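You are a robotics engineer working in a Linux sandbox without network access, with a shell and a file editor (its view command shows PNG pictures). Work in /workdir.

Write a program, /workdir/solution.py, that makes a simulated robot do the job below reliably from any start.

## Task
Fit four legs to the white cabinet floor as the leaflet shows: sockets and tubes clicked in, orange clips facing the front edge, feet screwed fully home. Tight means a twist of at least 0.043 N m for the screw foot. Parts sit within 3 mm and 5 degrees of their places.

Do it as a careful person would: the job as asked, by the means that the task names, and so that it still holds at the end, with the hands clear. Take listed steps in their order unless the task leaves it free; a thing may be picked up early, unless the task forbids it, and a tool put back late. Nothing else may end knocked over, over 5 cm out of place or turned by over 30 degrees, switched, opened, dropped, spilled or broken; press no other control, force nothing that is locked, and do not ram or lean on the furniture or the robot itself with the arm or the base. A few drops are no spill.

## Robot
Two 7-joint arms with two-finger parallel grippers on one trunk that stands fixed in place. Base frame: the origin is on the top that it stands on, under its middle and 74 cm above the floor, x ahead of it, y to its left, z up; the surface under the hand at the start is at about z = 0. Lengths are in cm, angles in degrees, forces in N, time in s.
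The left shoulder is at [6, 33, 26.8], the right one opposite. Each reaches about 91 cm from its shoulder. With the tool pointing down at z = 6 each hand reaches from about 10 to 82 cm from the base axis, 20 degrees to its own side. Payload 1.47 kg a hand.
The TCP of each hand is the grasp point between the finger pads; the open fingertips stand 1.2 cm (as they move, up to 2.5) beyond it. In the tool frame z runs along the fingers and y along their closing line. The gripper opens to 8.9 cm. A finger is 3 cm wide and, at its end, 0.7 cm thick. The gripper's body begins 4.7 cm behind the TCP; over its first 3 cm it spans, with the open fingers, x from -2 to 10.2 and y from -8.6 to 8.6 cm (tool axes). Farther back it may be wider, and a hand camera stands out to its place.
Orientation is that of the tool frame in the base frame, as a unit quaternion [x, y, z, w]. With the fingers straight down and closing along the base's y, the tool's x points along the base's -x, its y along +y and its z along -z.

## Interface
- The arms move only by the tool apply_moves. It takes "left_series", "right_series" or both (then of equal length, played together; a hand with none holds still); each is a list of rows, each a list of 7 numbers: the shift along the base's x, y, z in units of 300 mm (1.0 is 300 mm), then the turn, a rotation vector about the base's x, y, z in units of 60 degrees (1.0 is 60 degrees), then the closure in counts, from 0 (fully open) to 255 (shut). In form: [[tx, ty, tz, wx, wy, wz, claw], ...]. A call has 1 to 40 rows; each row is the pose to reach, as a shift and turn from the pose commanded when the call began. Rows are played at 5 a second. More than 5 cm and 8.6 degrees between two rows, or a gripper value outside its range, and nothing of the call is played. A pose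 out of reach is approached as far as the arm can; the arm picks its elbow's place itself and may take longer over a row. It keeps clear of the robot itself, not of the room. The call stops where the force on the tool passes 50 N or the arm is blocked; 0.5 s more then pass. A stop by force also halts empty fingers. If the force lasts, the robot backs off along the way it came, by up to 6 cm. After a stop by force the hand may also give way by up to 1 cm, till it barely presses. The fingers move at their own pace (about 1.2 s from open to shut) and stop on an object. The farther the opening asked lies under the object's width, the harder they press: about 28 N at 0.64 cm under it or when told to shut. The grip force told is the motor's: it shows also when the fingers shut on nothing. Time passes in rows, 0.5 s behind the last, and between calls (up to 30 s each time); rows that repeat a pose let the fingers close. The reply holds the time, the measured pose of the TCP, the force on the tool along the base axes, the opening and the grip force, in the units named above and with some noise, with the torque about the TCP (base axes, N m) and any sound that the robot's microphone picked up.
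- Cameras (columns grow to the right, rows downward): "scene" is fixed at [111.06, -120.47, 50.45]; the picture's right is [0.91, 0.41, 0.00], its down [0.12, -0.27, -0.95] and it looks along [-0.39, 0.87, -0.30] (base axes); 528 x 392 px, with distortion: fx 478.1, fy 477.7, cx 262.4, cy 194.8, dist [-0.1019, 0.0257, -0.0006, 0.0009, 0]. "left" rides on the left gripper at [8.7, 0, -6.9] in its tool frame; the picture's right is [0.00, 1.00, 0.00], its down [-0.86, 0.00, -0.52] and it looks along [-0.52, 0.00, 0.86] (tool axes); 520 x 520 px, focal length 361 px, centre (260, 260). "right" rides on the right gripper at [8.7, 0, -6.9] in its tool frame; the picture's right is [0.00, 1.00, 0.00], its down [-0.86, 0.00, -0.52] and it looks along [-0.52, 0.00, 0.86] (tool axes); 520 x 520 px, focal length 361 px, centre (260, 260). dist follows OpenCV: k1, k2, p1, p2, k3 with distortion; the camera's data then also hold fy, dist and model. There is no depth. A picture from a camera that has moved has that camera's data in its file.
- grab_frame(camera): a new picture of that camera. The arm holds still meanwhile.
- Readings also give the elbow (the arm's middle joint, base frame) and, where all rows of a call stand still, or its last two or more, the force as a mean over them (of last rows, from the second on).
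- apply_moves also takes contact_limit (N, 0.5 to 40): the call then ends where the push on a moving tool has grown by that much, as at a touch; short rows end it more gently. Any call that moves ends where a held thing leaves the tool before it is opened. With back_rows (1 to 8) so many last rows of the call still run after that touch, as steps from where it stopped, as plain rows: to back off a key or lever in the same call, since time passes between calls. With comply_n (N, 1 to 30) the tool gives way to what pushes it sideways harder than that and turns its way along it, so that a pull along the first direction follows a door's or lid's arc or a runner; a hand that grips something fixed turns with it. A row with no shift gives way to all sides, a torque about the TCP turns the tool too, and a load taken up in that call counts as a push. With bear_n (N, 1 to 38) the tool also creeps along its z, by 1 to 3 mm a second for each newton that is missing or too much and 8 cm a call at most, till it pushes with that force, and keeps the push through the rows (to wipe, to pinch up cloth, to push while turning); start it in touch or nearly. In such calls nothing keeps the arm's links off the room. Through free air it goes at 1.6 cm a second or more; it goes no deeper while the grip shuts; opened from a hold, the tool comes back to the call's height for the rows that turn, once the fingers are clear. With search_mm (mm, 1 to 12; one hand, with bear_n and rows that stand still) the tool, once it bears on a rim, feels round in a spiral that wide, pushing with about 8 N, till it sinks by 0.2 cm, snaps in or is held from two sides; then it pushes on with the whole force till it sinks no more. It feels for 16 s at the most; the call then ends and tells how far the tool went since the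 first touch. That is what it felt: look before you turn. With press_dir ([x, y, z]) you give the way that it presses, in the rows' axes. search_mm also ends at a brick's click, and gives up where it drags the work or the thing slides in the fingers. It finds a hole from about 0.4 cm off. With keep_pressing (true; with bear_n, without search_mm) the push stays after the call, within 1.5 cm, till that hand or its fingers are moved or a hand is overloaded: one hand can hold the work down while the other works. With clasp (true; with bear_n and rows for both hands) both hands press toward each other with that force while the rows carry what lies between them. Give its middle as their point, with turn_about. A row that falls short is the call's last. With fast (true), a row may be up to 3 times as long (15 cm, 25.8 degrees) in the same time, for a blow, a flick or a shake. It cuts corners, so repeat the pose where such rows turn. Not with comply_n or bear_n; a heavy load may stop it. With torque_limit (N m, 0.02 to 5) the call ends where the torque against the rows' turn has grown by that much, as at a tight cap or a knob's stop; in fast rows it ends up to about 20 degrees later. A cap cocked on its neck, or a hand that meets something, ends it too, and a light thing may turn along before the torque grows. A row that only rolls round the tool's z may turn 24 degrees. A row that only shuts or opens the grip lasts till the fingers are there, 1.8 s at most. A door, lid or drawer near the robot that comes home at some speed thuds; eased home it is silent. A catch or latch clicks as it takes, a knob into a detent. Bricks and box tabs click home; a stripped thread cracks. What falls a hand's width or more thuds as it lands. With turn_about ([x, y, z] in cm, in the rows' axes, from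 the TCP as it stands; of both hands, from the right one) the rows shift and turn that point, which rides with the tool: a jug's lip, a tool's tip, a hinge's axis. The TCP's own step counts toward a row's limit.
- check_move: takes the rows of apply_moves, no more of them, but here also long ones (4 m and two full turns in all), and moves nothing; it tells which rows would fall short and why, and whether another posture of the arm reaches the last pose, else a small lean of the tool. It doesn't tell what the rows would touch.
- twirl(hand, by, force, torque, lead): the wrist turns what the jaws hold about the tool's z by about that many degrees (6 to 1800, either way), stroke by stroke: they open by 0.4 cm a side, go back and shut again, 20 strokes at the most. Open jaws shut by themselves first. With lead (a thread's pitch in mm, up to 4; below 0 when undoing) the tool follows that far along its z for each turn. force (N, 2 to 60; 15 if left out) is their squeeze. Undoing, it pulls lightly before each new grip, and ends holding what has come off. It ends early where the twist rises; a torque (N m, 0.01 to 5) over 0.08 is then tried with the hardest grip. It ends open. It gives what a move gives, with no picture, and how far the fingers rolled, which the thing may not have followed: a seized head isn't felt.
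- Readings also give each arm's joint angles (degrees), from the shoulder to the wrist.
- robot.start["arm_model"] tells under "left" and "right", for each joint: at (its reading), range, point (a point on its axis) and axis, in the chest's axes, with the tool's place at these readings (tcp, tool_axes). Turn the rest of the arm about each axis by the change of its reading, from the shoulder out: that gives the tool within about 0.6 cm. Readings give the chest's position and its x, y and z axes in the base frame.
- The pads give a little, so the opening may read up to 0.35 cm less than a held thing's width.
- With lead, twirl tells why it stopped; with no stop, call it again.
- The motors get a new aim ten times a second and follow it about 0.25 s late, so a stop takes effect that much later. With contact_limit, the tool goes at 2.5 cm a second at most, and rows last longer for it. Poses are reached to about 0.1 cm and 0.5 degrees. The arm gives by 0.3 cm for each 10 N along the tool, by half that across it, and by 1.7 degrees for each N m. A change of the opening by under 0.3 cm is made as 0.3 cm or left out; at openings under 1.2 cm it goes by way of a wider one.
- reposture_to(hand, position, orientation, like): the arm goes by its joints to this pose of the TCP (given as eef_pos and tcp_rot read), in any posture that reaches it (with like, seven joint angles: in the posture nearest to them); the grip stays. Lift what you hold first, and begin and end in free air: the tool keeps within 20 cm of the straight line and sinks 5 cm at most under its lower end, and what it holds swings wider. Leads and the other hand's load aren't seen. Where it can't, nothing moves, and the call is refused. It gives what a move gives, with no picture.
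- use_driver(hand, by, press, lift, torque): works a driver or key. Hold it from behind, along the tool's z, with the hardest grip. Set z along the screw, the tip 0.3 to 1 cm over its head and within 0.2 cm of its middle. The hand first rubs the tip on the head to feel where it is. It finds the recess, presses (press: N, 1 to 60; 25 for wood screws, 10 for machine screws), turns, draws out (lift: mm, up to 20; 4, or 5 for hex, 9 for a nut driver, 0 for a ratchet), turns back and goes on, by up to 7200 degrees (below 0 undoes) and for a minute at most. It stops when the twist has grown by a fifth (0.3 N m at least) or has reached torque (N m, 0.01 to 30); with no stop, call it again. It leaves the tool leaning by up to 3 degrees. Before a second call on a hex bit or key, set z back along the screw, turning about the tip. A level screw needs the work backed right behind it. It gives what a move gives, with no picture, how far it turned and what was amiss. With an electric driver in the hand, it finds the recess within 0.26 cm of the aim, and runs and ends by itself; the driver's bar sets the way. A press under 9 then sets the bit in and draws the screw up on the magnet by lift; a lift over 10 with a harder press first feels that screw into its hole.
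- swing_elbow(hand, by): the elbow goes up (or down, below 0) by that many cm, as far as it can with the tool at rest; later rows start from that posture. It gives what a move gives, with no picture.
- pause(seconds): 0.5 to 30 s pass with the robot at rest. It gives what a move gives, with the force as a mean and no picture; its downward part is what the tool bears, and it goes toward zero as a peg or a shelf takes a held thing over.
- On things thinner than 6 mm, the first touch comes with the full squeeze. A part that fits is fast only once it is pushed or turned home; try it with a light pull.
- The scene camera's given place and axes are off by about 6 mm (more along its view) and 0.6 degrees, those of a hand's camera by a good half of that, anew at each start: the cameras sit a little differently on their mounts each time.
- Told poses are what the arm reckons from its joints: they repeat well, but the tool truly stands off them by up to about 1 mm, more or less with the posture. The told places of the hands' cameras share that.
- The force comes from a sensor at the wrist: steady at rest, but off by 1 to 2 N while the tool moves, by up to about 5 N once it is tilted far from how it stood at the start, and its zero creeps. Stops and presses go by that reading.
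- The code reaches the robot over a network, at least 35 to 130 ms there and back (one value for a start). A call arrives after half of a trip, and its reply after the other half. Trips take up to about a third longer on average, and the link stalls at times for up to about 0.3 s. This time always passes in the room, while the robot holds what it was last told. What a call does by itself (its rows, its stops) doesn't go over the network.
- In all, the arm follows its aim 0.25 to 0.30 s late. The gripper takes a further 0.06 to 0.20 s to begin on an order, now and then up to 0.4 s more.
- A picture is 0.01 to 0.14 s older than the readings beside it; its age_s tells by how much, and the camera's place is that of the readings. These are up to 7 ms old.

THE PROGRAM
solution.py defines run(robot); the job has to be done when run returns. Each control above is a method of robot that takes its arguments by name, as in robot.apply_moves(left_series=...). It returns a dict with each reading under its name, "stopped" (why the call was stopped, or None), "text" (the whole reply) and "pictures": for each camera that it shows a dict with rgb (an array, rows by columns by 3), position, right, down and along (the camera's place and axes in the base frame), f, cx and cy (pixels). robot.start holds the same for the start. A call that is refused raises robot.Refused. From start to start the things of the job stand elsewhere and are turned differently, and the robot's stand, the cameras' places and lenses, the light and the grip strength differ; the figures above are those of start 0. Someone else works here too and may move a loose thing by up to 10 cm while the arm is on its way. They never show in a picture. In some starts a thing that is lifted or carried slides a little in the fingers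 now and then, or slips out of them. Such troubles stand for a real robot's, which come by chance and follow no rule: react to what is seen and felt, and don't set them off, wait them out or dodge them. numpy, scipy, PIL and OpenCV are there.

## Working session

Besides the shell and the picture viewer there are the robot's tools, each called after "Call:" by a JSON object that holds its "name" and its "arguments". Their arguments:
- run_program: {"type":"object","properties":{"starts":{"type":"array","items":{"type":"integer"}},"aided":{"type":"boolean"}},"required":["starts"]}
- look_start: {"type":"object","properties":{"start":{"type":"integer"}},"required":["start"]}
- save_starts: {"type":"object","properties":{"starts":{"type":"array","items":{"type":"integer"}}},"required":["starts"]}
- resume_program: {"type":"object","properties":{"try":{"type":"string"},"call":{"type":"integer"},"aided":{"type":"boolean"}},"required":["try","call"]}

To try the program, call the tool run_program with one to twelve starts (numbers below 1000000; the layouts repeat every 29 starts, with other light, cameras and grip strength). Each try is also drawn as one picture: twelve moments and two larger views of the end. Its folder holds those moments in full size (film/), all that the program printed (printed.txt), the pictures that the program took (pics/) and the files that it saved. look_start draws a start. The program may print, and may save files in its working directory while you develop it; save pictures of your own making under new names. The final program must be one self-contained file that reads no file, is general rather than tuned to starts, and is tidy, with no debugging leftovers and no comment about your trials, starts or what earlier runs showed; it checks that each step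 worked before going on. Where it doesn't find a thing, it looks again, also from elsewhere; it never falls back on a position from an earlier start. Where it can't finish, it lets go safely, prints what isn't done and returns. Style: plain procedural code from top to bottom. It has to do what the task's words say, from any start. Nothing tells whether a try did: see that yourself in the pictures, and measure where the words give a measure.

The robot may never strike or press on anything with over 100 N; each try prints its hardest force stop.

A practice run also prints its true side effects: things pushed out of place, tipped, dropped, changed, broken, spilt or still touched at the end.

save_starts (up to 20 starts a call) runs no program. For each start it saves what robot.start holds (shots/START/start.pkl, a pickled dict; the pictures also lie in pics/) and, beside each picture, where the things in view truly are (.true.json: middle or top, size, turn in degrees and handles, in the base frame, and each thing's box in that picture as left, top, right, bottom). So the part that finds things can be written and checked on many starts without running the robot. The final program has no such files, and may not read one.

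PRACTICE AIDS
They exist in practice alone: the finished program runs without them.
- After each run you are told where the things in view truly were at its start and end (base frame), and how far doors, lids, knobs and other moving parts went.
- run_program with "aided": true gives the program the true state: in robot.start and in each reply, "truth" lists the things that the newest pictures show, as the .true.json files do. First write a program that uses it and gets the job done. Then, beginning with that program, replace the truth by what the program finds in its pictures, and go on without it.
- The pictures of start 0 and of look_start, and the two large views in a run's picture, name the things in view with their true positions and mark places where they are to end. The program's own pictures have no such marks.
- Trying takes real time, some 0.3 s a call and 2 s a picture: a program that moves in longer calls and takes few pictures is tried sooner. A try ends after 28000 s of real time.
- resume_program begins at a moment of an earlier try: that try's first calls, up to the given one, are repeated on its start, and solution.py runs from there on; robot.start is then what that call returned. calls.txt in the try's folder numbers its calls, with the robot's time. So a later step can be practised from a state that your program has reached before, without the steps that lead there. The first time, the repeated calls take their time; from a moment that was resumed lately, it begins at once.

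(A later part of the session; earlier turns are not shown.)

View /workdir/pics/m1.png

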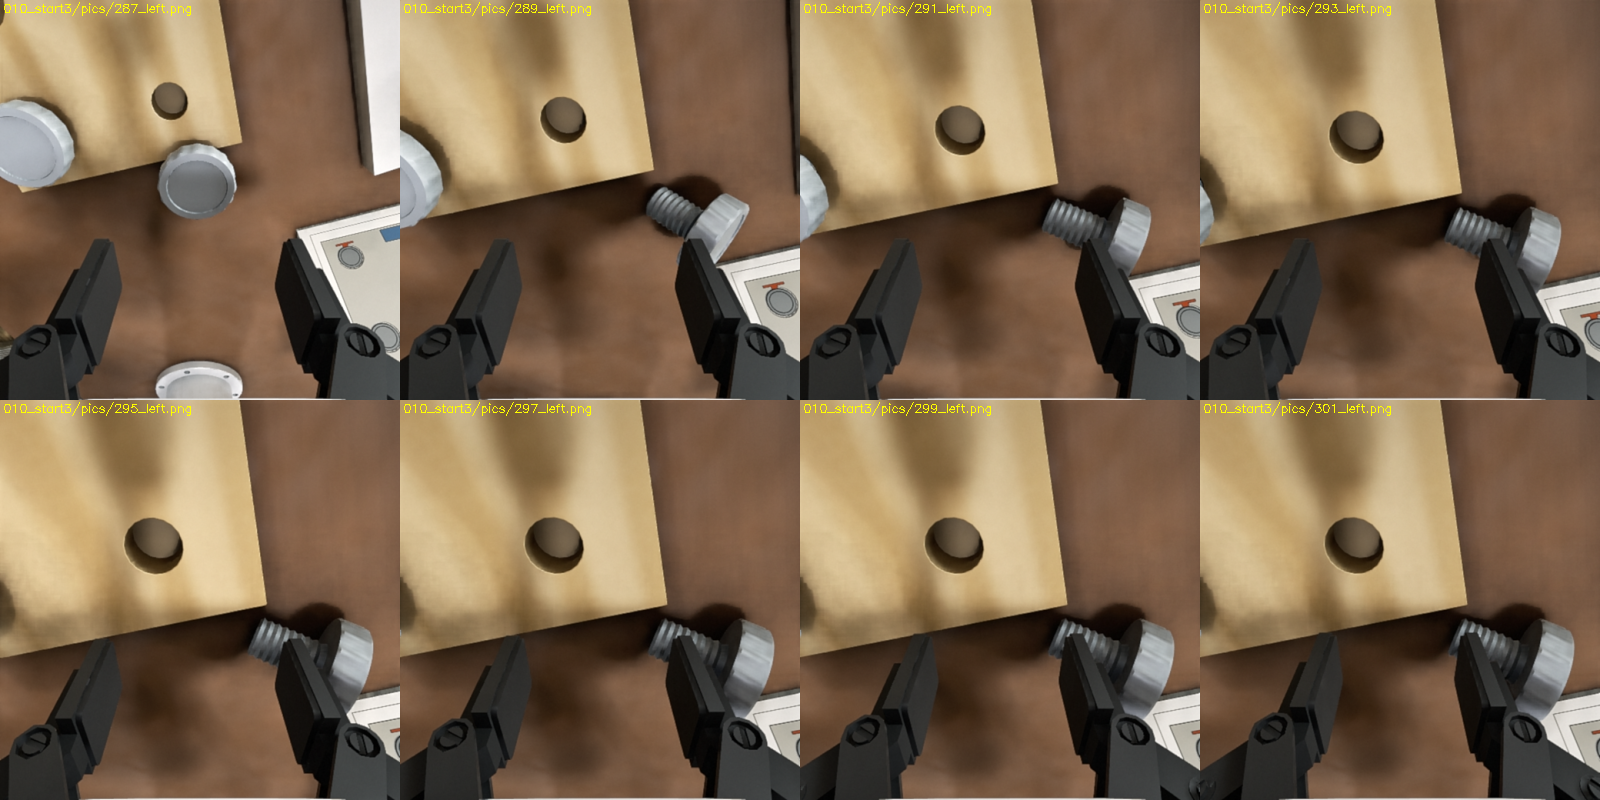

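Call:
{"name": "run_program", "arguments": {"starts": [5,6,8,10,11,12,13,15,17,19,25,32], "aided": true}}

```text
start 5: the program ran to its end; ended at 416 s after 299 calls; force stops 0; side effects: none; picture: runs/012_start5/film.png
truly, at the start (base frame, cm): cabinet floor panel middle [57.1, -9.2, 0.9], turned 94.0 degrees; toe kick clip middle [66.6, -43.2, 2.9], turned 171.0 degrees; toe kick clip middle [69.3, 25.4, 2.9], turned 3.0 degrees; leg socket middle [58.1, -47.0, 3.2], turned 81.0 degrees; leg tube middle [50.7, -45.9, 4.7], turned 81.0 degrees; screw foot middle [43.1, -44.7, 2.9], turned 81.0 degrees; leg socket middle [61.7, 21.2, 3.2], turned 93.0 degrees; leg tube middle [54.3, 20.8, 4.7], turned 93.0 degrees; screw foot middle [46.6, 20.4, 2.9], turned 93.0 degrees; leg socket middle [59.5, -38.3, 3.2], turned 81.0 degrees; leg tube middle [52.0, -37.2, 4.7], turned 81.0 degrees; screw foot middle [38.8, -35.4, 2.5], turned 148.0 degrees; leg socket middle [61.2, 30.0, 3.2], turned 93.0 degrees; leg tube middle [53.8, 29.6, 4.7], turned 93.0 degrees; screw foot middle [46.1, 29.1, 2.9], turned 93.0 degrees; leg leaflet middle [23.0, 2.5, 13.3], turned 79.0 degrees
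truly, at the end (base frame, cm): cabinet floor panel middle [57.1, -9.2, 0.9], turned 94.0 degrees; toe kick clip middle [67.1, -22.6, 5.7], turned 95.0 degrees; toe kick clip middle [68.1, 25.7, 2.9], turned 2.0 degrees; leg socket middle [49.5, -23.7, 2.8], turned 102.0 degrees; leg tube middle [49.5, -23.7, 6.6], turned 102.0 degrees; screw foot middle [49.5, -23.7, 11.0], turned 112.0 degrees; leg socket middle [47.6, 4.2, 2.8], turned 55.0 degrees; leg tube middle [47.6, 4.2, 6.6], turned 56.0 degrees; screw foot middle [47.6, 4.2, 11.0], turned 76.0 degrees; leg socket middle [66.5, -22.6, 2.8], turned 100.0 degrees; leg tube middle [66.5, -22.6, 6.6], turned 100.0 degrees; screw foot middle [66.5, -22.6, 11.0], turned 162.0 degrees; leg socket middle [64.6, 5.3, 2.8], turned 65.0 degrees; leg tube middle [64.6, 5.4, 6.6], turned 65.0 degrees; screw foot middle [64.6, 5.4, 11.0], turned 74.0 degrees; teal crew t-shirt middle [22.8, -51.3, 4.4], its own corners (two of the hem, then the upper outer ends) [[32.2, -50.5, 0.3], [21.8, -53.2, 0.2], [30.9, -38.4, 1.2], [29.7, -57.2, 0.1]], the middle of its top edge [11.8, -48.1, 0.4], 12% lying open
[]
   18N left -0.07 [-1.3, 0.5, 15.4] ['heard: snap']
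   -> ([64.6, 5.4, 6.6], 65.0, 0) 
loose tube [([50.7, -45.9, 4.7], 81.0, 0), ([54.2, 20.8, 4.7], 93.0, 0), ([52.0, -37.2, 4.7], 81.0, 0)]
tube 3 left grip (3.2, 27.8) inhand [0.   0.03 3.38] 0 panel ([57.1, -9.2, 0.9], 94.0, 0) 
   5N left 1.26 [-0.4, -0.5, -0.4] []
   18N left -0.18 [-1.7, -0.1, 14.8] ['heard: snap']
   -> ([47.6, 4.2, 6.6], 56.0, 0) 
loose tube [([50.7, -45.9, 4.7], 81.0, 0), ([52.0, -37.2, 4.7], 81.0, 0)]
tube 0 right grip (3.2, 27.6) inhand [-0.1  -0.07  3.6 ] 0 panel ([57.1, -9.2, 0.9], 94.0, 0) !! SLID
   5N left 0.97 [0.0, 0.0, -0.2] []
   18N left -0.34 [-2.4, -0.4, 16.8] ['heard: snap']
   -> ([66.5, -22.6, 6.6], 100.0, 0) 
loose tube [([50.7, -45.9, 4.7], 81.0, 0)]
tube 2 right grip (3.2, 27.8) inhand [ 0.   -0.04  3.29] 0 panel ([57.1, -9.2, 0.9], 94.0, 0) 
   5N left 1.43 [0.3, 0.0, -0.1] []
   18N left -0.06 [-0.5, -0.8, 15.7] ['heard: snap']
   -> ([49.6, -23.7, 6.6], 102.0, 0) 
loose clip [([66.6, -43.2, 2.9], 171.0, 0), ([69.3, 25.4, 2.9], 3.0, 0)]
!! empty clip ([69.3, 25.4, 2.9], 3.0, 0)
!! after [([66.6, -43.2, 2.9], 171.0, 0), ([68.1, 25.7, 2.9], 2.0, 0)]
loose clip [([66.6, -43.2, 2.9], 171.0, 0), ([68.1, 25.7, 2.9], 2.0, 0)]
clip 0 right grip (4.08, 26.5) inhand [ 0.11 -0.03  2.09] 0 panel ([57.1, -9.2, 0.9], 94.0, 0) 
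   5N left 0.88 [0.2, 0.3, -0.1] []
   -> ([67.2, -22.5, 5.7], 96.0, 0) 
loose foot [([43.1, -44.7, 2.9], 81.0, 0), ([46.6, 20.3, 2.9], 93.0, 0), ([38.8, -35.4, 2.5], 148.0, 0), ([46.0, 29.1, 2.9], 93.0, 0)]
foot 1 left grip (5.04, 27.5) inhand [ 0.05 -0.05  3.01] 0 panel ([57.1, -9.2, 0.9], 94.0, 0) 
   5N left -0.02 [-2.1, 0.6, 5.1] []
   -> ([64.6, 5.4, 11.0], 74.0, 0) ([68.1, 25.7, 2.9], 2.0, 0)
loose foot [([43.1, -44.7, 2.9], 81.0, 0), ([46.6, 20.3, 2.9], 93.0, 0), ([38.8, -35.4, 2.5], 148.0, 0)]
foot 3 left grip (5.12, 26.6) inhand [-0.03  0.02  2.87] 1 panel ([57.1, -9.2, 0.9], 94.0, 0) 
   5N left 0.05 [0.3, -0.7, -1.8] []
   -> ([47.6, 4.2, 11.0], 76.0, 0) 
loose foot [([43.1, -44.7, 2.9], 81.0, 0), ([38.8, -35.4, 2.5], 148.0, 0)]
foot 0 right grip (5.07, 27.2) inhand [-0.   -0.    2.89] 0 panel ([57.1, -9.2, 0.9], 94.0, 0) 
   5N left 0.02 [-1.8, -0.2, 4.9] []
   -> ([66.5, -22.6, 11.0], 162.0, 0) ([67.1, -22.6, 5.7], 95.0, 0)
loose foot [([43.1, -44.7, 2.9], 81.0, 0)]
foot 2 right grip (5.07, 26.8) inhand [ 0.   -0.01  2.99] 1 panel ([57.1, -9.2, 0.9], 94.0, 0) 
   5N left 0.29 [0.3, 0.1, -0.3] []
   -> ([49.5, -23.7, 11.0], 112.0, 0)

start 6: the program ran to its end; ended at 400 s after 306 calls; force stops 0; side effects: none; picture: runs/012_start6/film.png
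truly, at the start (base frame, cm): cabinet floor panel middle [49.7, -4.9, 0.9], turned 89.0 degrees; toe kick clip middle [61.5, -36.2, 2.9], turned -177.0 degrees; toe kick clip middle [62.6, 26.0, 2.9], turned 0.0 degrees; leg socket middle [54.0, -41.7, 3.2], turned 93.0 degrees; leg tube middle [46.5, -42.1, 4.7], turned 93.0 degrees; screw foot middle [35.4, -47.8, 2.5], turned -6.0 degrees; leg socket middle [54.8, 22.3, 3.2], turned 90.0 degrees; leg tube middle [47.3, 22.3, 4.7], turned 90.0 degrees; screw foot middle [39.6, 22.2, 2.9], turned 90.0 degrees; leg socket middle [53.6, -32.9, 3.2], turned 93.0 degrees; leg tube middle [46.1, -33.3, 4.7], turned 93.0 degrees; screw foot middle [38.4, -33.6, 2.9], turned 93.0 degrees; leg socket middle [54.8, 31.1, 3.2], turned 90.0 degrees; leg tube middle [47.3, 31.1, 4.7], turned 90.0 degrees; screw foot middle [39.6, 31.0, 2.9], turned 90.0 degrees; leg leaflet middle [22.0, 3.1, 13.3], turned 85.0 degrees
truly, at the end (base frame, cm): cabinet floor panel middle [49.6, -4.9, 0.9], turned 89.0 degrees; toe kick clip middle [58.6, -19.0, 5.7], turned 91.0 degrees; toe kick clip middle [59.0, 9.0, 5.7], turned 89.0 degrees; leg socket middle [41.0, -18.8, 2.8], turned 112.0 degrees; leg tube middle [41.0, -18.7, 6.6], turned 112.0 degrees; screw foot middle [41.0, -18.7, 11.0], turned 43.0 degrees; leg socket middle [41.3, 9.2, 2.8], turned 56.0 degrees; leg tube middle [41.4, 9.2, 6.6], turned 57.0 degrees; screw foot middle [41.4, 9.2, 11.0], turned 74.0 degrees; leg socket middle [58.0, -19.0, 2.8], turned 104.0 degrees; leg tube middle [58.0, -19.0, 6.6], turned 105.0 degrees; screw foot middle [58.0, -19.0, 11.0], turned 108.0 degrees; leg socket middle [58.3, 9.0, 2.8], turned 65.0 degrees; leg tube middle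 [58.3, 9.0, 6.6], turned 66.0 degrees; screw foot middle [58.3, 9.0, 11.0], turned 69.0 degrees; left leg board middle [49.7, -37.5, 1.1], turned 93.0 degrees
0.03 [-2.0, 1.2, 17.6] ['heard: snap']
   -> ([58.4, 9.0, 6.6], 66.0, 0) 
loose tube [([46.4, -42.1, 4.7], 93.0, 0), ([47.3, 22.3, 4.7], 90.0, 0), ([46.0, -33.3, 4.7], 93.0, 0)]
tube 3 left grip (3.19, 28.1) inhand [-0.03  0.04  3.32] 0 panel ([49.7, -4.9, 0.9], 89.0, 0) 
   5N left 0.45 [0.1, 0.5, -0.4] []
   18N left -0.06 [-1.3, 1.1, 17.0] ['heard: snap']
   -> ([41.4, 9.2, 6.6], 56.0, 0) 
loose tube [([46.4, -42.1, 4.7], 93.0, 0), ([46.0, -33.3, 4.7], 93.0, 0)]
tube 0 right grip (3.19, 27.8) inhand [-0.01  0.02  3.43] 0 panel ([49.7, -4.9, 0.9], 89.0, 0) 
   5N left 0.38 [0.2, 0.1, -0.4] []
   18N left -0.10 [-1.5, 0.3, 17.5] ['heard: snap']
   -> ([58.0, -19.0, 6.6], 104.0, 0) 
loose tube [([46.4, -42.1, 4.7], 93.0, 0)]
tube 2 right grip (3.19, 27.7) inhand [-0.02  0.01  3.33] 0 panel ([49.7, -4.9, 0.9], 89.0, 0) 
   5N left 0.39 [0.2, 0.1, -0.3] []
   18N left -0.09 [-1.3, -1.2, 17.9] ['heard: snap']
   -> ([41.0, -18.8, 6.6], 112.0, 0) 
loose clip [([61.5, -36.2, 2.9], -177.0, 0), ([62.6, 26.0, 2.9], 0.0, 0)]
clip 1 left grip (4.09, 28.3) inhand [ 0.02 -0.04  2.02] 0 panel ([49.7, -4.9, 0.9], 89.0, 0) 
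   5N left 0.20 [0.3, 0.2, -0.2] []
   -> ([59.1, 9.0, 5.7], 89.0, 0) 
loose clip [([61.5, -36.2, 2.9], -177.0, 0)]
clip 0 right grip (4.09, 28.1) inhand [-0.01  0.05  2.09] 0 panel ([49.7, -4.9, 0.9], 89.0, 0) 
   5N left 0.83 [0.0, 0.1, -0.2] []
   -> ([58.6, -19.0, 5.7], 91.0, 0) 
loose foot [([35.4, -47.8, 2.5], -6.0, 0), ([39.6, 22.2, 2.9], 90.0, 0), ([38.3, -33.6, 2.9], 93.0, 0), ([39.6, 31.0, 2.9], 90.0, 0)]
foot 1 left grip (5.13, 27.2) inhand [ 0.05 -0.    2.92] 0 panel ([49.7, -4.9, 0.9], 89.0, 0) 
   5N left 0.05 [-1.4, 0.6, 3.1] []
   -> ([58.4, 9.0, 11.0], 69.0, 0) ([59.0, 9.0, 5.7], 89.0, 0)
loose foot [([35.4, -47.8, 2.5], -6.0, 0), ([39.6, 22.2, 2.9], 90.0, 0), ([38.3, -33.6, 2.9], 93.0, 0)]
foot 3 left grip (5.13, 27.2) inhand [ 0.03 -0.02  2.88] 1 panel ([49.7, -4.9, 0.9], 89.0, 0) 
   5N left 0.03 [-0.3, 0.7, -1.7] []
   -> ([41.4, 9.2, 11.0], 74.0, 0) 
loose foot [([35.4, -47.8, 2.5], -6.0, 0), ([38.3, -33.6, 2.9], 93.0, 0)]
foot 0 right grip (5.13, 27.5) inhand [ 0.07 -0.02  2.91] 0 panel ([49.7, -4.9, 0.9], 89.0, 0) 
   5N left 0.04 [-0.2, -0.5, 1.3] []
   -> ([58.0, -19.0, 11.0], 108.0, 0) ([58.6, -19.0, 5.7], 91.0, 0)
loose foot [([35.4, -47.8, 2.5], -6.0, 0)]
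foot 2 right grip (5.13, 27.4) inhand [-0.05  0.02  3.03] 0 panel ([49.6, -4.9, 0.9], 89.0, 0) 
   5N left 0.70 [0.2, 0.0, -0.3] []
   -> ([41.0, -18.7, 11.0], 43.0, 0)

start 8: the program ran to its end; ended at 430 s after 308 calls; force stops 0; side effects: none; picture: runs/012_start8/film.png
truly, at the start (base frame, cm): cabinet floor panel middle [57.3, -4.9, 0.9], turned 91.0 degrees; toe kick clip middle [64.7, -47.0, 2.9], turned 162.0 degrees; toe kick clip middle [70.7, 25.3, 2.9], turned 2.0 degrees; leg socket middle [55.7, -49.5, 3.2], turned 72.0 degrees; leg tube middle [48.5, -47.2, 4.7], turned 72.0 degrees; screw foot middle [41.2, -44.8, 2.9], turned 72.0 degrees; leg socket middle [63.1, 21.3, 3.2], turned 92.0 degrees; leg tube middle [55.6, 21.0, 4.7], turned 92.0 degrees; screw foot middle [47.9, 20.7, 2.9], turned 92.0 degrees; leg socket middle [58.4, -41.1, 3.2], turned 72.0 degrees; leg tube middle [51.3, -38.8, 4.7], turned 72.0 degrees; screw foot middle [43.9, -36.4, 2.9], turned 72.0 degrees; leg socket middle [62.7, 30.1, 3.2], turned 92.0 degrees; leg tube middle [55.3, 29.8, 4.7], turned 92.0 degrees; screw foot middle [39.3, 32.9, 2.5], turned -87.0 degrees; leg leaflet middle [24.9, 0.8, 13.3], turned 102.0 degrees
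truly, at the end (base frame, cm): cabinet floor panel middle [57.2, -4.9, 0.9], turned 92.0 degrees; toe kick clip middle [66.7, -18.7, 5.7], turned 92.0 degrees; toe kick clip middle [65.9, 9.3, 5.7], turned 91.0 degrees; leg socket middle [66.0, -18.7, 2.8], turned 103.0 degrees; leg tube middle [66.0, -18.7, 6.6], turned 104.0 degrees; screw foot middle [66.0, -18.7, 11.0], turned 105.0 degrees; leg socket middle [48.3, 8.9, 2.8], turned 61.0 degrees; leg tube middle [48.3, 8.9, 6.6], turned 61.0 degrees; screw foot middle [48.3, 8.9, 11.0], turned 74.0 degrees; leg socket middle [49.0, -19.1, 2.8], turned 108.0 degrees; leg tube middle [49.0, -19.1, 6.6], turned 108.0 degrees; screw foot middle [49.0, -19.1, 11.0], turned 97.0 degrees; leg socket middle [65.3, 9.3, 2.8], turned 69.0 degrees; leg tube middle [65.3, 9.3, 6.6], turned 69.0 degrees; screw foot middle [65.3, 9.3, 11.0], turned -108.0 degrees; left leg board middle [53.2, -44.0, 1.1], turned 72.0 degrees
0, 0.4, 16.7] ['heard: snap']
   -> ([65.4, 9.3, 6.6], 69.0, 0) 
loose tube [([48.5, -47.2, 4.7], 72.0, 0), ([55.6, 21.0, 4.7], 92.0, 0), ([51.3, -38.8, 4.7], 72.0, 0)]
tube 3 left grip (3.2, 27.6) inhand [-0.04 -0.05  3.96] 1 panel ([57.2, -4.9, 0.9], 91.0, 0) !! SLID
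   5N left 0.46 [0.0, 0.3, -0.5] []
   18N left -0.14 [-2.6, 2.5, 19.1] ['heard: snap']
   -> ([48.4, 8.9, 6.6], 61.0, 0) 
loose tube [([48.5, -47.2, 4.7], 72.0, 0), ([51.3, -38.8, 4.7], 72.0, 0)]
tube 0 right grip (3.2, 27.9) inhand [ 0.01 -0.01  3.38] 1 panel ([57.2, -4.9, 0.9], 91.0, 0) 
   5N left 0.33 [0.2, -1.0, -0.2] []
   18N left -0.11 [-2.2, -0.9, 17.0] ['heard: snap']
   -> ([66.1, -18.7, 6.6], 104.0, 0) 
loose tube [([51.3, -38.8, 4.7], 72.0, 0)]
tube 2 right grip (3.2, 28.6) inhand [ 0.02 -0.03  3.36] 0 panel ([57.2, -4.9, 0.9], 91.0, 0) 
   5N left 1.09 [0.1, -0.4, 0.3] []
   18N left -0.04 [-1.9, -0.5, 16.1] ['heard: snap']
   -> ([49.1, -19.1, 6.6], 108.0, 0) 
loose clip [([64.7, -47.0, 2.9], 162.0, 0), ([70.7, 25.3, 2.9], 2.0, 0)]
clip 1 left grip (4.08, 27.0) inhand [-0.07 -0.05  2.21] 0 panel ([57.2, -4.9, 0.9], 91.0, 0) 
   5N left 0.23 [0.0, 0.0, -0.1] []
   -> ([66.0, 9.3, 5.7], 91.0, 0) 
loose clip [([64.7, -47.0, 2.9], 162.0, 0)]
clip 0 right grip (4.08, 26.9) inhand [-0.01 -0.03  2.1 ] 0 panel ([57.2, -4.9, 0.9], 91.0, 0) 
   5N left 3.62 [-0.2, -0.5, 0.5] []
   -> ([66.7, -18.7, 5.7], 92.0, 0) 
loose foot [([41.2, -44.8, 2.9], 72.0, 0), ([47.9, 20.7, 2.9], 92.0, 0), ([43.9, -36.4, 2.9], 72.0, 0), ([39.3, 32.9, 2.5], -87.0, 0)]
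foot 1 left grip (5.12, 27.0) inhand [ 0.08 -0.09  3.01] 0 panel ([57.2, -4.9, 0.9], 91.0, 0) 
   5N left -0.04 [-2.1, 1.2, 5.7] []
   -> ([65.3, 9.3, 11.0], -109.0, 0) ([66.0, 9.3, 5.7], 91.0, 0)
loose foot [([41.2, -44.8, 2.9], 72.0, 0), ([47.9, 20.7, 2.9], 92.0, 0), ([43.9, -36.4, 2.9], 72.0, 0)]
foot 3 left grip (5.12, 27.6) inhand [ 0.02 -0.03  2.94] 1 panel ([57.2, -4.9, 0.9], 91.0, 0) 
   5N left -0.02 [0.6, 0.0, -1.2] []
   -> ([48.3, 8.8, 11.0], 74.0, 0) 
loose foot [([41.2, -44.8, 2.9], 72.0, 0), ([43.9, -36.4, 2.9], 72.0, 0)]
foot 0 right grip (5.12, 27.5) inhand [-0.05 -0.04  3.02] 0 panel ([57.2, -4.9, 0.9], 92.0, 0) 
   5N left 0.78 [0.1, -0.2, 0.3] []
   -> ([66.0, -18.7, 11.0], 105.0, 0) ([66.7, -18.7, 5.7], 92.0, 0)
loose foot [([43.9, -36.4, 2.9], 72.0, 0)]
foot 2 right grip (5.04, 27.0) inhand [-0.08  0.02  2.99] 1 panel ([57.2, -4.9, 0.9], 92.0, 0) 
   5N left 1.07 [-0.5, -1.6, 0.1] []
   -> ([49.0, -19.1, 11.0], 97.0, 0)

start 10: the program ran to its end; ended at 401 s after 308 calls; force stops 0; side effects: none; picture: runs/012_start10/film.png
truly, at the start (base frame, cm): cabinet floor panel middle [52.9, -7.8, 0.9], turned 88.0 degrees; toe kick clip middle [70.4, -40.6, 2.9], turned -177.0 degrees; toe kick clip middle [67.6, 22.1, 2.9], turned -7.0 degrees; leg socket middle [62.8, -46.0, 3.2], turned 93.0 degrees; leg tube middle [55.3, -46.4, 4.7], turned 93.0 degrees; screw foot middle [47.6, -46.7, 2.9], turned 93.0 degrees; leg socket middle [59.4, 19.5, 3.2], turned 83.0 degrees; leg tube middle [51.9, 20.4, 4.7], turned 83.0 degrees; screw foot middle [38.9, 20.4, 2.5], turned -165.0 degrees; leg socket middle [62.4, -37.3, 3.2], turned 93.0 degrees; leg tube middle [54.9, -37.6, 4.7], turned 93.0 degrees; screw foot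 middle [41.9, -34.2, 2.5], turned 79.0 degrees; leg socket middle [60.5, 28.2, 3.2], turned 83.0 degrees; leg tube middle [53.0, 29.1, 4.7], turned 83.0 degrees; screw foot middle [45.4, 30.1, 2.9], turned 83.0 degrees; left leg board middle [58.6, -41.8, 1.1], turned 93.0 degrees
truly, at the end (base frame, cm): cabinet floor panel middle [52.8, -7.8, 0.9], turned 88.0 degrees; toe kick clip middle [61.6, -22.0, 5.7], turned 86.0 degrees; toe kick clip middle [62.4, 6.1, 5.7], turned 89.0 degrees; leg socket middle [43.9, -21.5, 2.8], turned 107.0 degrees; leg tube middle [43.9, -21.5, 6.6], turned 107.0 degrees; screw foot middle [43.9, -21.5, 11.0], turned 127.0 degrees; leg socket middle [44.7, 6.5, 2.8], turned 55.0 degrees; leg tube middle [44.7, 6.5, 6.6], turned 56.0 degrees; screw foot middle [61.7, 6.0, 11.0], turned -171.0 degrees; leg socket middle [60.9, -22.0, 2.8], turned 100.0 degrees; leg tube middle [60.9, -22.0, 6.6], turned 101.0 degrees; screw foot middle [60.9, -22.0, 11.0], turned 92.0 degrees; leg socket middle [61.7, 6.0, 2.8], turned 64.0 degrees; leg tube middle [61.7, 6.0, 6.6], turned 64.0 degrees; screw foot middle [44.7, 6.5, 11.0], turned 53.0 degrees; teal crew t-shirt middle [22.8, -51.3, 4.4], its own corners (two of the hem, then the upper outer ends) [[32.2, -50.5, 0.3], [21.8, -53.2, 0.2], [30.9, -38.4, 1.2], [29.7, -57.2, 0.1]], the middle of its top edge [11.8, -48.1, 0.4], 12% lying open
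.06 [-1.4, 0.9, 16.8] ['heard: snap']
   -> ([61.7, 5.9, 6.6], 64.0, 0) 
loose tube [([55.3, -46.4, 4.7], 93.0, 0), ([51.9, 20.4, 4.7], 83.0, 0), ([54.9, -37.6, 4.7], 93.0, 0)]
tube 3 left grip (3.19, 27.6) inhand [-0.02 -0.08  3.42] 0 panel ([52.8, -7.8, 0.9], 88.0, 0) 
   5N left 0.63 [-0.2, 0.3, -0.4] []
   18N left -0.11 [-1.5, 1.0, 16.6] ['heard: snap']
   -> ([44.7, 6.4, 6.6], 56.0, 0) 
loose tube [([55.3, -46.4, 4.7], 93.0, 0), ([54.9, -37.6, 4.7], 93.0, 0)]
tube 0 right grip (3.19, 27.7) inhand [0.01 0.12 3.4 ] 0 panel ([52.8, -7.8, 0.9], 88.0, 0) 
   5N left 0.47 [-0.1, -0.4, -0.2] []
   18N left 0.01 [-3.2, -1.1, 17.5] ['heard: snap']
   -> ([60.9, -22.0, 6.6], 101.0, 0) 
loose tube [([55.3, -46.4, 4.7], 93.0, 0)]
tube 2 right grip (3.19, 27.8) inhand [0.01 0.03 3.32] 0 panel ([52.8, -7.8, 0.9], 88.0, 0) 
   5N left 0.85 [-0.1, -0.3, -0.4] []
   18N left -0.07 [-3.8, -0.6, 19.1] ['heard: snap']
   -> ([43.9, -21.5, 6.6], 107.0, 0) 
loose clip [([70.3, -40.6, 2.9], -177.0, 0), ([67.5, 22.1, 2.9], -7.0, 0)]
clip 1 left grip (4.08, 27.6) inhand [-0.12  0.03  2.05] 0 panel ([52.8, -7.8, 0.9], 88.0, 0) 
   5N left -0.01 [-0.2, 0.3, 1.5] []
   -> ([62.5, 6.0, 5.7], 89.0, 0) 
loose clip [([70.3, -40.6, 2.9], -177.0, 0)]
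clip 0 right grip (4.08, 27.7) inhand [0.06 0.05 1.96] 0 panel ([52.8, -7.8, 0.9], 88.0, 0) 
   5N left 0.30 [-0.2, 0.0, -0.1] []
   -> ([61.6, -22.1, 5.7], 86.0, 0) 
loose foot [([47.6, -46.7, 2.9], 93.0, 0), ([38.9, 20.4, 2.5], -165.0, 0), ([41.9, -34.2, 2.5], 79.0, 0), ([45.4, 30.1, 2.9], 83.0, 0)]
foot 1 left grip (5.04, 26.8) inhand [0.04 0.04 2.95] 1 panel ([52.8, -7.8, 0.9], 88.0, 0) 
   5N left -0.06 [-0.8, 0.2, 4.2] []
   -> ([61.7, 6.0, 11.0], -171.0, 0) ([62.4, 6.1, 5.7], 89.0, 0)
loose foot [([47.6, -46.7, 2.9], 93.0, 0), ([41.9, -34.2, 2.5], 79.0, 0), ([45.4, 30.1, 2.9], 83.0, 0)]
foot 3 left grip (5.11, 27.9) inhand [-0.14 -0.01  2.99] 1 panel ([52.8, -7.8, 0.9], 88.0, 0) 
   5N left 0.13 [0.0, 0.5, -0.4] []
   -> ([44.7, 6.5, 11.0], 53.0, 0) 
loose foot [([47.6, -46.7, 2.9], 93.0, 0), ([41.9, -34.2, 2.5], 79.0, 0)]
foot 0 right grip (5.04, 27.0) inhand [ 0.   -0.01  2.91] 0 panel ([52.8, -7.8, 0.9], 88.0, 0) 
   5N left 0.02 [-1.2, -0.2, 2.7] []
   -> ([60.9, -22.0, 11.0], 92.0, 0) ([61.6, -22.0, 5.7], 86.0, 0)
loose foot [([47.6, -46.7, 2.9], 93.0, 0)]
foot 2 right grip (5.11, 27.0) inhand [-0.    0.05  2.87] 0 panel ([52.8, -7.8, 0.9], 88.0, 0) 
   5N left 0.22 [0.0, -0.3, -0.3] []
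   -> ([43.9, -21.5, 11.0], 127.0, 0)

start 11: the program ran to its end; ended at 409 s after 306 calls; force stops 0; side effects: none; picture: runs/012_start11/film.png
truly, at the start (base frame, cm): cabinet floor panel middle [51.4, -7.2, 0.9], turned 88.0 degrees; toe kick clip middle [65.9, -36.7, 2.9], turned -160.0 degrees; toe kick clip middle [69.5, 26.7, 2.9], turned -4.0 degrees; leg socket middle [60.3, -44.2, 3.2], turned 110.0 degrees; leg tube middle [53.3, -46.8, 4.7], turned 110.0 degrees; screw foot middle [46.1, -49.4, 2.9], turned 110.0 degrees; leg socket middle [61.5, 23.5, 3.2], turned 86.0 degrees; leg tube middle [54.0, 24.0, 4.7], turned 86.0 degrees; screw foot middle [41.0, 22.7, 2.5], turned 119.0 degrees; leg socket middle [57.3, -35.9, 3.2], turned 110.0 degrees; leg tube middle [50.3, -38.5, 4.7], turned 110.0 degrees; screw foot middle [43.0, -41.1, 2.9], turned 110.0 degrees; leg socket middle [62.0, 32.3, 3.2], turned 86.0 degrees; leg tube middle [54.6, 32.8, 4.7], turned 86.0 degrees; screw foot middle [46.9, 33.3, 2.9], turned 86.0 degrees; left leg board middle [55.1, -41.4, 1.1], turned 110.0 degrees
truly, at the end (base frame, cm): cabinet floor panel middle [51.3, -7.2, 0.9], turned 88.0 degrees; toe kick clip middle [60.2, -21.4, 5.7], turned 91.0 degrees; toe kick clip middle [61.0, 6.6, 5.7], turned 92.0 degrees; leg socket middle [42.4, -20.9, 2.8], turned 109.0 degrees; leg tube middle [42.4, -20.9, 6.6], turned 109.0 degrees; screw foot middle [42.4, -20.9, 11.0], turned 151.0 degrees; leg socket middle [43.3, 7.1, 2.8], turned 56.0 degrees; leg tube middle [43.3, 7.1, 6.6], turned 55.0 degrees; screw foot middle [60.3, 6.6, 11.0], turned 111.0 degrees; leg socket middle [59.4, -21.4, 2.8], turned 102.0 degrees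; leg tube middle [59.4, -21.4, 6.6], turned 103.0 degrees; screw foot middle [59.4, -21.4, 11.0], turned 135.0 degrees; leg socket middle [60.3, 6.6, 2.8], turned 65.0 degrees; leg tube middle [60.3, 6.6, 6.6], turned 65.0 degrees; screw foot middle [43.3, 7.1, 11.0], turned 51.0 degrees; teal crew t-shirt middle [22.8, -51.3, 4.4], its own corners (two of the hem, then the upper outer ends) [[32.2, -50.5, 0.3], [21.8, -53.2, 0.2], [30.9, -38.4, 1.2], [29.7, -57.2, 0.1]], the middle of its top edge [11.8, -48.1, 0.4], 12% lying open
t -0.05 [-2.1, 0.5, 16.9] ['heard: snap']
   -> ([60.3, 6.6, 6.6], 65.0, 0) 
loose tube [([53.3, -46.8, 4.7], 110.0, 0), ([54.0, 24.0, 4.7], 86.0, 0), ([50.3, -38.5, 4.7], 110.0, 0)]
tube 3 left grip (3.2, 28.5) inhand [-0.07  0.08  3.4 ] 0 panel ([51.3, -7.2, 0.9], 88.0, 0) 
   5N left 0.78 [0.1, 0.0, -0.2] []
   18N left -0.18 [-1.3, 0.4, 16.9] ['heard: snap']
   -> ([43.3, 7.1, 6.6], 55.0, 0) 
loose tube [([53.3, -46.8, 4.7], 110.0, 0), ([50.3, -38.5, 4.7], 110.0, 0)]
tube 0 right grip (3.2, 28.0) inhand [0.07 0.08 3.33] 0 panel ([51.3, -7.2, 0.9], 88.0, 0) 
   5N left 0.45 [0.0, -0.3, -0.4] []
   18N left -0.07 [-1.3, -1.2, 16.4] ['heard: snap']
   -> ([59.4, -21.4, 6.6], 103.0, 0) 
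loose tube [([53.3, -46.8, 4.7], 110.0, 0)]
tube 2 right grip (3.2, 27.9) inhand [0.01 0.04 3.36] 0 panel ([51.3, -7.2, 0.9], 88.0, 0) 
   5N left 0.62 [-0.2, 0.0, -0.1] []
   18N left -0.12 [-1.5, -0.7, 17.4] ['heard: snap']
   -> ([42.4, -20.9, 6.6], 109.0, 0) 
loose clip [([65.9, -36.7, 2.9], -160.0, 0), ([69.5, 26.7, 2.9], -4.0, 0)]
clip 1 left grip (4.08, 27.2) inhand [-0.08  0.02  2.2 ] 1 panel ([51.3, -7.2, 0.9], 88.0, 0) 
   5N left 0.95 [0.7, 0.5, 0.7] []
   -> ([61.0, 6.6, 5.7], 92.0, 0) 
loose clip [([65.9, -36.7, 2.9], -160.0, 0)]
clip 0 right grip (4.08, 28.3) inhand [0.08 0.11 2.14] 1 panel ([51.3, -7.2, 0.9], 88.0, 0) 
   5N left 1.99 [0.0, 0.2, 0.1] []
   -> ([60.2, -21.4, 5.7], 91.0, 0) 
loose foot [([46.0, -49.4, 2.9], 110.0, 0), ([41.0, 22.7, 2.5], 119.0, 0), ([43.0, -41.1, 2.9], 110.0, 0), ([46.8, 33.3, 2.9], 86.0, 0)]
foot 1 left grip (5.13, 27.2) inhand [-0.1  -0.01  2.96] 0 panel ([51.3, -7.2, 0.9], 88.0, 0) 
   5N left 1.64 [0.2, 0.6, 0.7] []
   -> ([60.3, 6.6, 11.0], 111.0, 0) ([60.9, 6.6, 5.7], 92.0, 0)
loose foot [([46.0, -49.4, 2.9], 110.0, 0), ([43.0, -41.1, 2.9], 110.0, 0), ([46.8, 33.3, 2.9], 86.0, 0)]
foot 3 left grip (5.13, 27.7) inhand [ 0.11 -0.01  2.83] 1 panel ([51.3, -7.2, 0.9], 88.0, 0) 
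   5N left 1.38 [0.2, 0.5, 0.7] []
   -> ([43.3, 7.1, 11.0], 51.0, 0) 
loose foot [([46.0, -49.4, 2.9], 110.0, 0), ([43.0, -41.1, 2.9], 110.0, 0)]
foot 0 right grip (5.03, 27.3) inhand [0.   0.04 2.98] 0 panel ([51.3, -7.2, 0.9], 88.0, 0) 
   5N left 0.15 [-0.1, -0.3, 0.1] []
   -> ([59.4, -21.4, 11.0], 135.0, 0) ([60.2, -21.4, 5.7], 91.0, 0)
loose foot [([46.0, -49.4, 2.9], 110.0, 0)]
foot 2 right grip (5.13, 27.4) inhand [0.02 0.02 2.92] 0 panel ([51.3, -7.2, 0.9], 88.0, 0) 
   5N left 0.32 [-0.1, 0.2, -0.1] []
   -> ([42.4, -20.9, 11.0], 151.0, 0)

start 12: the program ran to its end; ended at 428 s after 308 calls; force stops 0; side effects: none; picture: runs/012_start12/film.png
truly, at the start (base frame, cm): cabinet floor panel middle [51.4, -13.0, 0.9], turned 92.0 degrees; toe kick clip middle [69.2, -45.7, 2.9], turned -171.0 degrees; toe kick clip middle [71.0, 20.3, 2.9], turned 1.0 degrees; leg socket middle [62.3, -52.0, 3.2], turned 99.0 degrees; leg tube middle [54.9, -53.2, 4.7], turned 99.0 degrees; screw foot middle [42.0, -53.3, 2.5], turned 19.0 degrees; leg socket middle [63.3, 16.5, 3.2], turned 91.0 degrees; leg tube middle [55.8, 16.4, 4.7], turned 91.0 degrees; screw foot middle [43.3, 13.3, 2.5], turned 146.0 degrees; leg socket middle [60.9, -43.3, 3.2], turned 99.0 degrees; leg tube middle [53.5, -44.5, 4.7], turned 99.0 degrees; screw foot middle [45.9, -45.8, 2.9], turned 99.0 degrees; leg socket middle [63.2, 25.3, 3.2], turned 91.0 degrees; leg tube middle [55.7, 25.2, 4.7], turned 91.0 degrees; screw foot middle [48.0, 25.1, 2.9], turned 91.0 degrees; leg leaflet middle [22.2, -3.8, 13.3], turned 89.0 degrees
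truly, at the end (base frame, cm): cabinet floor panel middle [51.4, -13.2, 0.9], turned 91.0 degrees; toe kick clip middle [60.9, -26.9, 5.7], turned 96.0 degrees; toe kick clip middle [60.4, 1.0, 5.7], turned 91.0 degrees; leg socket middle [43.2, -27.4, 2.8], turned 99.0 degrees; leg tube middle [43.2, -27.4, 6.6], turned 99.0 degrees; screw foot middle [60.2, -27.0, 11.0], turned 55.0 degrees; leg socket middle [42.6, 0.6, 2.8], turned 48.0 degrees; leg tube middle [42.6, 0.6, 6.6], turned 48.0 degrees; screw foot middle [59.6, 1.0, 11.0], turned 143.0 degrees; leg socket middle [60.2, -27.0, 2.8], turned 97.0 degrees; leg tube middle [60.2, -27.0, 6.6], turned 97.0 degrees; screw foot middle [43.2, -27.4, 11.0], turned 128.0 degrees; leg socket middle [59.6, 1.0, 2.8], turned 59.0 degrees; leg tube middle [59.6, 1.0, 6.6], turned 59.0 degrees; screw foot middle [42.6, 0.6, 11.0], turned 60.0 degrees; teal crew t-shirt middle [22.8, -56.3, 4.4], its own corners (two of the hem, then the upper outer ends) [[32.2, -55.5, 0.3], [21.8, -58.2, 0.2], [30.9, -43.4, 1.2], [29.7, -62.2, 0.1]], the middle of its top edge [11.8, -53.1, 0.4], 12% lying open
-1.9, 0.4, 16.1] ['heard: snap']
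   -> ([59.6, 1.0, 6.6], 59.0, 0) 
loose tube [([54.9, -53.2, 4.7], 99.0, 0), ([55.8, 16.4, 4.7], 91.0, 0), ([53.5, -44.5, 4.7], 99.0, 0)]
tube 3 left grip (3.2, 27.3) inhand [-0.05 -0.04  3.34] 0 panel ([51.4, -13.2, 0.9], 91.0, 0) 
   5N left 0.40 [-0.2, 0.3, -0.4] []
   18N left -0.04 [-0.8, 0.6, 17.0] ['heard: snap']
   -> ([42.6, 0.6, 6.6], 48.0, 0) 
loose tube [([54.9, -53.2, 4.7], 99.0, 0), ([53.5, -44.5, 4.7], 99.0, 0)]
tube 0 right grip (3.2, 28.4) inhand [ 0.   -0.08  3.25] 0 panel ([51.4, -13.2, 0.9], 91.0, 0) 
   5N left 0.43 [-0.4, 0.2, 0.1] []
   18N left 0.05 [-4.7, 0.0, 18.8] ['heard: snap']
   -> ([60.2, -27.0, 6.6], 97.0, 0) 
loose tube [([54.9, -53.2, 4.7], 99.0, 0)]
tube 2 right grip (3.2, 28.2) inhand [-0.03 -0.07  3.37] 1 panel ([51.4, -13.2, 0.9], 91.0, 0) 
   5N left 0.73 [-0.3, 0.0, 0.0] []
   18N left -0.11 [-3.5, -1.4, 17.8] ['heard: snap']
   -> ([43.2, -27.4, 6.6], 99.0, 0) 
loose clip [([69.2, -45.7, 2.9], -171.0, 0), ([71.0, 20.4, 2.9], 1.0, 0)]
clip 1 left grip (4.09, 27.2) inhand [ 0.07 -0.02  2.18] 0 panel ([51.4, -13.2, 0.9], 91.0, 0) 
   5N left -0.04 [-1.4, 0.7, 3.6] []
   -> ([60.4, 1.0, 5.7], 91.0, 0) 
loose clip [([69.2, -45.7, 2.9], -171.0, 0)]
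clip 0 right grip (4.09, 27.3) inhand [-0.04 -0.09  2.05] 0 panel ([51.4, -13.2, 0.9], 91.0, 0) 
   5N left 1.92 [-0.5, -0.1, 0.5] []
   -> ([60.9, -26.9, 5.7], 96.0, 0) 
loose foot [([42.0, -53.3, 2.5], 19.0, 0), ([43.2, 13.3, 2.5], 146.0, 0), ([45.9, -45.8, 2.9], 99.0, 0), ([47.9, 25.1, 2.9], 91.0, 0)]
foot 1 left grip (5.08, 27.5) inhand [ 0.06 -0.01  2.91] 0 panel ([51.4, -13.2, 0.9], 91.0, 0) 
   5N left 0.04 [-2.4, 1.1, 4.6] []
   -> ([59.6, 1.0, 11.0], 143.0, 0) ([60.4, 1.0, 5.7], 91.0, 0)
loose foot [([42.0, -53.3, 2.5], 19.0, 0), ([45.9, -45.8, 2.9], 99.0, 0), ([47.9, 25.1, 2.9], 91.0, 0)]
foot 3 left grip (5.05, 26.9) inhand [-0.03 -0.02  2.86] 0 panel ([51.4, -13.2, 0.9], 91.0, 0) 
   5N left 0.00 [0.1, -0.6, -1.6] []
   -> ([42.6, 0.6, 11.0], 60.0, 0) 
loose foot [([42.0, -53.3, 2.5], 19.0, 0), ([45.9, -45.8, 2.9], 99.0, 0)]
foot 0 right grip (5.12, 27.3) inhand [-0.04 -0.07  2.94] 0 panel ([51.4, -13.2, 0.9], 91.0, 0) 
   5N left 0.34 [-0.4, -0.2, 0.7] []
   -> ([60.2, -27.0, 11.0], 55.0, 0) ([60.9, -26.9, 5.7], 96.0, 0)
loose foot [([45.9, -45.8, 2.9], 99.0, 0)]
foot 2 right grip (5.12, 27.5) inhand [0.01 0.02 2.93] 0 panel ([51.4, -13.2, 0.9], 91.0, 0) 
   5N left 0.60 [-0.9, -0.2, 0.5] []
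   -> ([43.2, -27.4, 11.0], 128.0, 0)

start 13: the program ran to its end; ended at 418 s after 310 calls; force stops 0; side effects: none; picture: runs/012_start13/film.png
truly, at the start (base frame, cm): cabinet floor panel middle [54.4, -5.9, 0.9], turned 86.0 degrees; toe kick clip middle [67.9, -39.7, 2.9], turned -175.0 degrees; toe kick clip middle [70.4, 24.4, 2.9], turned -3.0 degrees; leg socket middle [60.5, -45.4, 3.2], turned 95.0 degrees; leg tube middle [53.0, -46.0, 4.7], turned 95.0 degrees; screw foot middle [45.4, -46.6, 2.9], turned 95.0 degrees; leg socket middle [62.4, 21.2, 3.2], turned 87.0 degrees; leg tube middle [54.9, 21.6, 4.7], turned 87.0 degrees; screw foot middle [47.2, 22.1, 2.9], turned 87.0 degrees; leg socket middle [59.8, -36.6, 3.2], turned 95.0 degrees; leg tube middle [52.3, -37.2, 4.7], turned 95.0 degrees; screw foot middle [39.6, -36.6, 2.5], turned 122.0 degrees; leg socket middle [62.9, 30.0, 3.2], turned 87.0 degrees; leg tube middle [55.4, 30.4, 4.7], turned 87.0 degrees; screw foot middle [47.7, 30.9, 2.9], turned 87.0 degrees; leg leaflet middle [24.1, 1.0, 13.3], turned 81.0 degrees
truly, at the end (base frame, cm): cabinet floor panel middle [54.4, -5.9, 0.9], turned 86.0 degrees; toe kick clip middle [62.7, -20.5, 5.7], turned 86.0 degrees; toe kick clip middle [64.4, 7.6, 5.7], turned 89.0 degrees; leg socket middle [45.0, -19.4, 2.8], turned 109.0 degrees; leg tube middle [45.0, -19.4, 6.6], turned 109.0 degrees; screw foot middle [45.0, -19.4, 11.0], turned 133.0 degrees; leg socket middle [46.7, 8.6, 2.8], turned 60.0 degrees; leg tube middle [46.7, 8.6, 6.6], turned 59.0 degrees; screw foot middle [46.7, 8.6, 11.0], turned 71.0 degrees; leg socket middle [62.0, -20.4, 2.8], turned 102.0 degrees; leg tube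 middle [62.0, -20.4, 6.6], turned 103.0 degrees; screw foot middle [62.0, -20.4, 11.0], turned 140.0 degrees; leg socket middle [63.7, 7.5, 2.8], turned 66.0 degrees; leg tube middle [63.7, 7.5, 6.6], turned 66.0 degrees; screw foot middle [63.7, 7.5, 11.0], turned 66.0 degrees; teal crew t-shirt middle [22.8, -51.3, 4.4], its own corners (two of the hem, then the upper outer ends) [[32.2, -50.5, 0.3], [21.8, -53.2, 0.2], [30.9, -38.4, 1.2], [29.7, -57.2, 0.1]], the middle of its top edge [11.8, -48.1, 0.4], 12% lying open
0 [-1.4, 1.2, 15.1] ['heard: snap']
   -> ([63.8, 7.5, 6.6], 66.0, 0) 
loose tube [([53.0, -46.0, 4.7], 95.0, 0), ([54.9, 21.6, 4.7], 87.0, 0), ([52.3, -37.2, 4.7], 95.0, 0)]
tube 3 left grip (3.19, 28.5) inhand [-0.01 -0.07  3.32] 1 panel ([54.4, -5.9, 0.9], 86.0, 0) 
   5N left 0.49 [0.1, 0.0, -0.1] []
   18N left -0.07 [-2.3, 1.8, 18.6] ['heard: snap']
   -> ([46.8, 8.6, 6.6], 59.0, 0) 
loose tube [([53.0, -46.0, 4.7], 95.0, 0), ([52.3, -37.2, 4.7], 95.0, 0)]
tube 0 right grip (3.19, 27.6) inhand [ 0.05 -0.03  3.4 ] 0 panel ([54.4, -5.9, 0.9], 86.0, 0) 
   5N left 0.20 [-0.4, -0.4, -0.5] []
   18N left -0.11 [-3.0, -0.3, 17.8] ['heard: snap']
   -> ([62.0, -20.4, 6.6], 103.0, 0) 
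loose tube [([53.0, -46.0, 4.7], 95.0, 0)]
tube 2 right grip (3.19, 27.9) inhand [ 0.12 -0.    3.36] 1 panel ([54.4, -5.9, 0.9], 86.0, 0) 
   5N left 0.38 [-0.1, -0.4, -0.5] []
   18N left -0.12 [-1.4, -1.0, 17.4] ['heard: snap']
   -> ([45.1, -19.4, 6.6], 109.0, 0) 
loose clip [([67.9, -39.7, 2.9], -175.0, 0), ([70.4, 24.4, 2.9], -3.0, 0)]
clip 1 left grip (4.08, 27.3) inhand [ 0.07 -0.15  2.17] 0 panel ([54.4, -5.9, 0.9], 86.0, 0) 
   5N left 1.76 [0.3, 0.1, 0.4] []
   -> ([64.5, 7.5, 5.7], 89.0, 0) 
loose clip [([67.9, -39.7, 2.9], -175.0, 0)]
clip 0 right grip (4.08, 27.0) inhand [ 0.06 -0.02  2.  ] 1 panel ([54.4, -5.9, 0.9], 86.0, 0) 
   5N left 0.30 [0.0, -0.2, -0.4] []
   -> ([62.7, -20.5, 5.7], 86.0, 0) 
loose foot [([45.4, -46.6, 2.9], 95.0, 0), ([47.2, 22.1, 2.9], 87.0, 0), ([39.6, -36.6, 2.5], 122.0, 0), ([47.7, 30.9, 2.9], 87.0, 0)]
foot 1 left grip (5.11, 27.7) inhand [ 0.09 -0.05  2.86] 0 panel ([54.4, -5.9, 0.9], 86.0, 0) 
   5N left 0.02 [-1.1, 0.6, 4.8] []
   -> ([63.7, 7.5, 11.0], 66.0, 0) ([64.4, 7.6, 5.7], 89.0, 0)
loose foot [([45.4, -46.6, 2.9], 95.0, 0), ([47.2, 22.1, 2.9], 87.0, 0), ([39.6, -36.6, 2.5], 122.0, 0)]
foot 3 left grip (5.04, 27.7) inhand [ 0.02 -0.06  3.  ] 0 panel ([54.4, -5.9, 0.9], 87.0, 0) 
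   5N left 0.13 [0.3, 0.0, -0.3] []
   -> ([46.8, 8.6, 11.0], 71.0, 0) 
loose foot [([45.4, -46.6, 2.9], 95.0, 0), ([39.6, -36.6, 2.5], 122.0, 0)]
foot 0 right grip (5.07, 27.4) inhand [0.04 0.04 2.97] 0 panel ([54.4, -5.9, 0.9], 87.0, 0) 
   5N left -0.01 [0.0, -0.6, 1.7] []
   -> ([62.0, -20.4, 11.0], 140.0, 0) ([62.7, -20.5, 5.7], 86.0, 0)
loose foot [([45.4, -46.6, 2.9], 95.0, 0)]
foot 2 right grip (5.11, 27.2) inhand [0.01 0.01 2.96] 0 panel ([54.4, -5.9, 0.9], 86.0, 0) 
   5N left 0.11 [0.2, 0.1, -0.4] []
   -> ([45.0, -19.4, 11.0], 133.0, 0)

start 15: the program ran to its end; ended at 412 s after 301 calls; force stops 0; side effects: none; picture: runs/012_start15/film.png
truly, at the start (base frame, cm): cabinet floor panel middle [53.2, -6.8, 0.9], turned -88.0 degrees; toe kick clip middle [64.7, -48.1, 2.9], turned 160.0 degrees; toe kick clip middle [66.7, 22.3, 2.9], turned -1.0 degrees; leg socket middle [55.7, -50.4, 3.2], turned 70.0 degrees; leg tube middle [48.6, -47.8, 4.7], turned 70.0 degrees; screw foot middle [41.3, -45.3, 2.9], turned 70.0 degrees; leg socket middle [58.8, 18.7, 3.2], turned 89.0 degrees; leg tube middle [51.3, 18.8, 4.7], turned 89.0 degrees; screw foot middle [43.6, 18.9, 2.9], turned 89.0 degrees; leg socket middle [58.6, -42.1, 3.2], turned 70.0 degrees; leg tube middle [51.5, -39.6, 4.7], turned 70.0 degrees; screw foot middle [44.3, -37.0, 2.9], turned 70.0 degrees; leg socket middle [58.9, 27.5, 3.2], turned 89.0 degrees; leg tube middle [51.4, 27.6, 4.7], turned 89.0 degrees; screw foot middle [39.1, 34.1, 2.5], turned 84.0 degrees; leg leaflet middle [22.8, -2.3, 13.3], turned 83.0 degrees
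truly, at the end (base frame, cm): cabinet floor panel middle [53.2, -6.8, 0.9], turned -88.0 degrees; toe kick clip middle [62.4, -46.2, 2.9], turned -162.0 degrees; toe kick clip middle [43.6, 6.9, 5.7], turned -87.0 degrees; leg socket middle [45.1, -21.1, 2.8], turned 108.0 degrees; leg tube middle [45.1, -21.1, 6.6], turned 108.0 degrees; screw foot middle [45.1, -21.1, 11.0], turned 107.0 degrees; leg socket middle [61.3, 7.4, 2.8], turned 65.0 degrees; leg tube middle [61.3, 7.4, 6.6], turned 66.0 degrees; screw foot middle [61.3, 7.4, 11.0], turned 84.0 degrees; leg socket middle [62.1, -20.6, 2.8], turned 103.0 degrees; leg tube middle [62.1, -20.6, 6.6], turned 103.0 degrees; screw foot middle [62.1, -20.5, 11.0], turned 89.0 degrees; leg socket middle [44.3, 6.9, 2.8], turned 56.0 degrees; leg tube middle [44.3, 6.9, 6.6], turned 56.0 degrees; screw foot middle [44.3, 6.9, 11.0], turned 49.0 degrees; teal crew t-shirt middle [22.8, -51.3, 4.4], its own corners (two of the hem, then the upper outer ends) [[32.2, -50.5, 0.3], [21.8, -53.2, 0.2], [30.9, -38.4, 1.2], [29.7, -57.2, 0.1]], the middle of its top edge [11.8, -48.1, 0.4], 12% lying open
0), ([51.5, -39.5, 4.7], 70.0, 0)]
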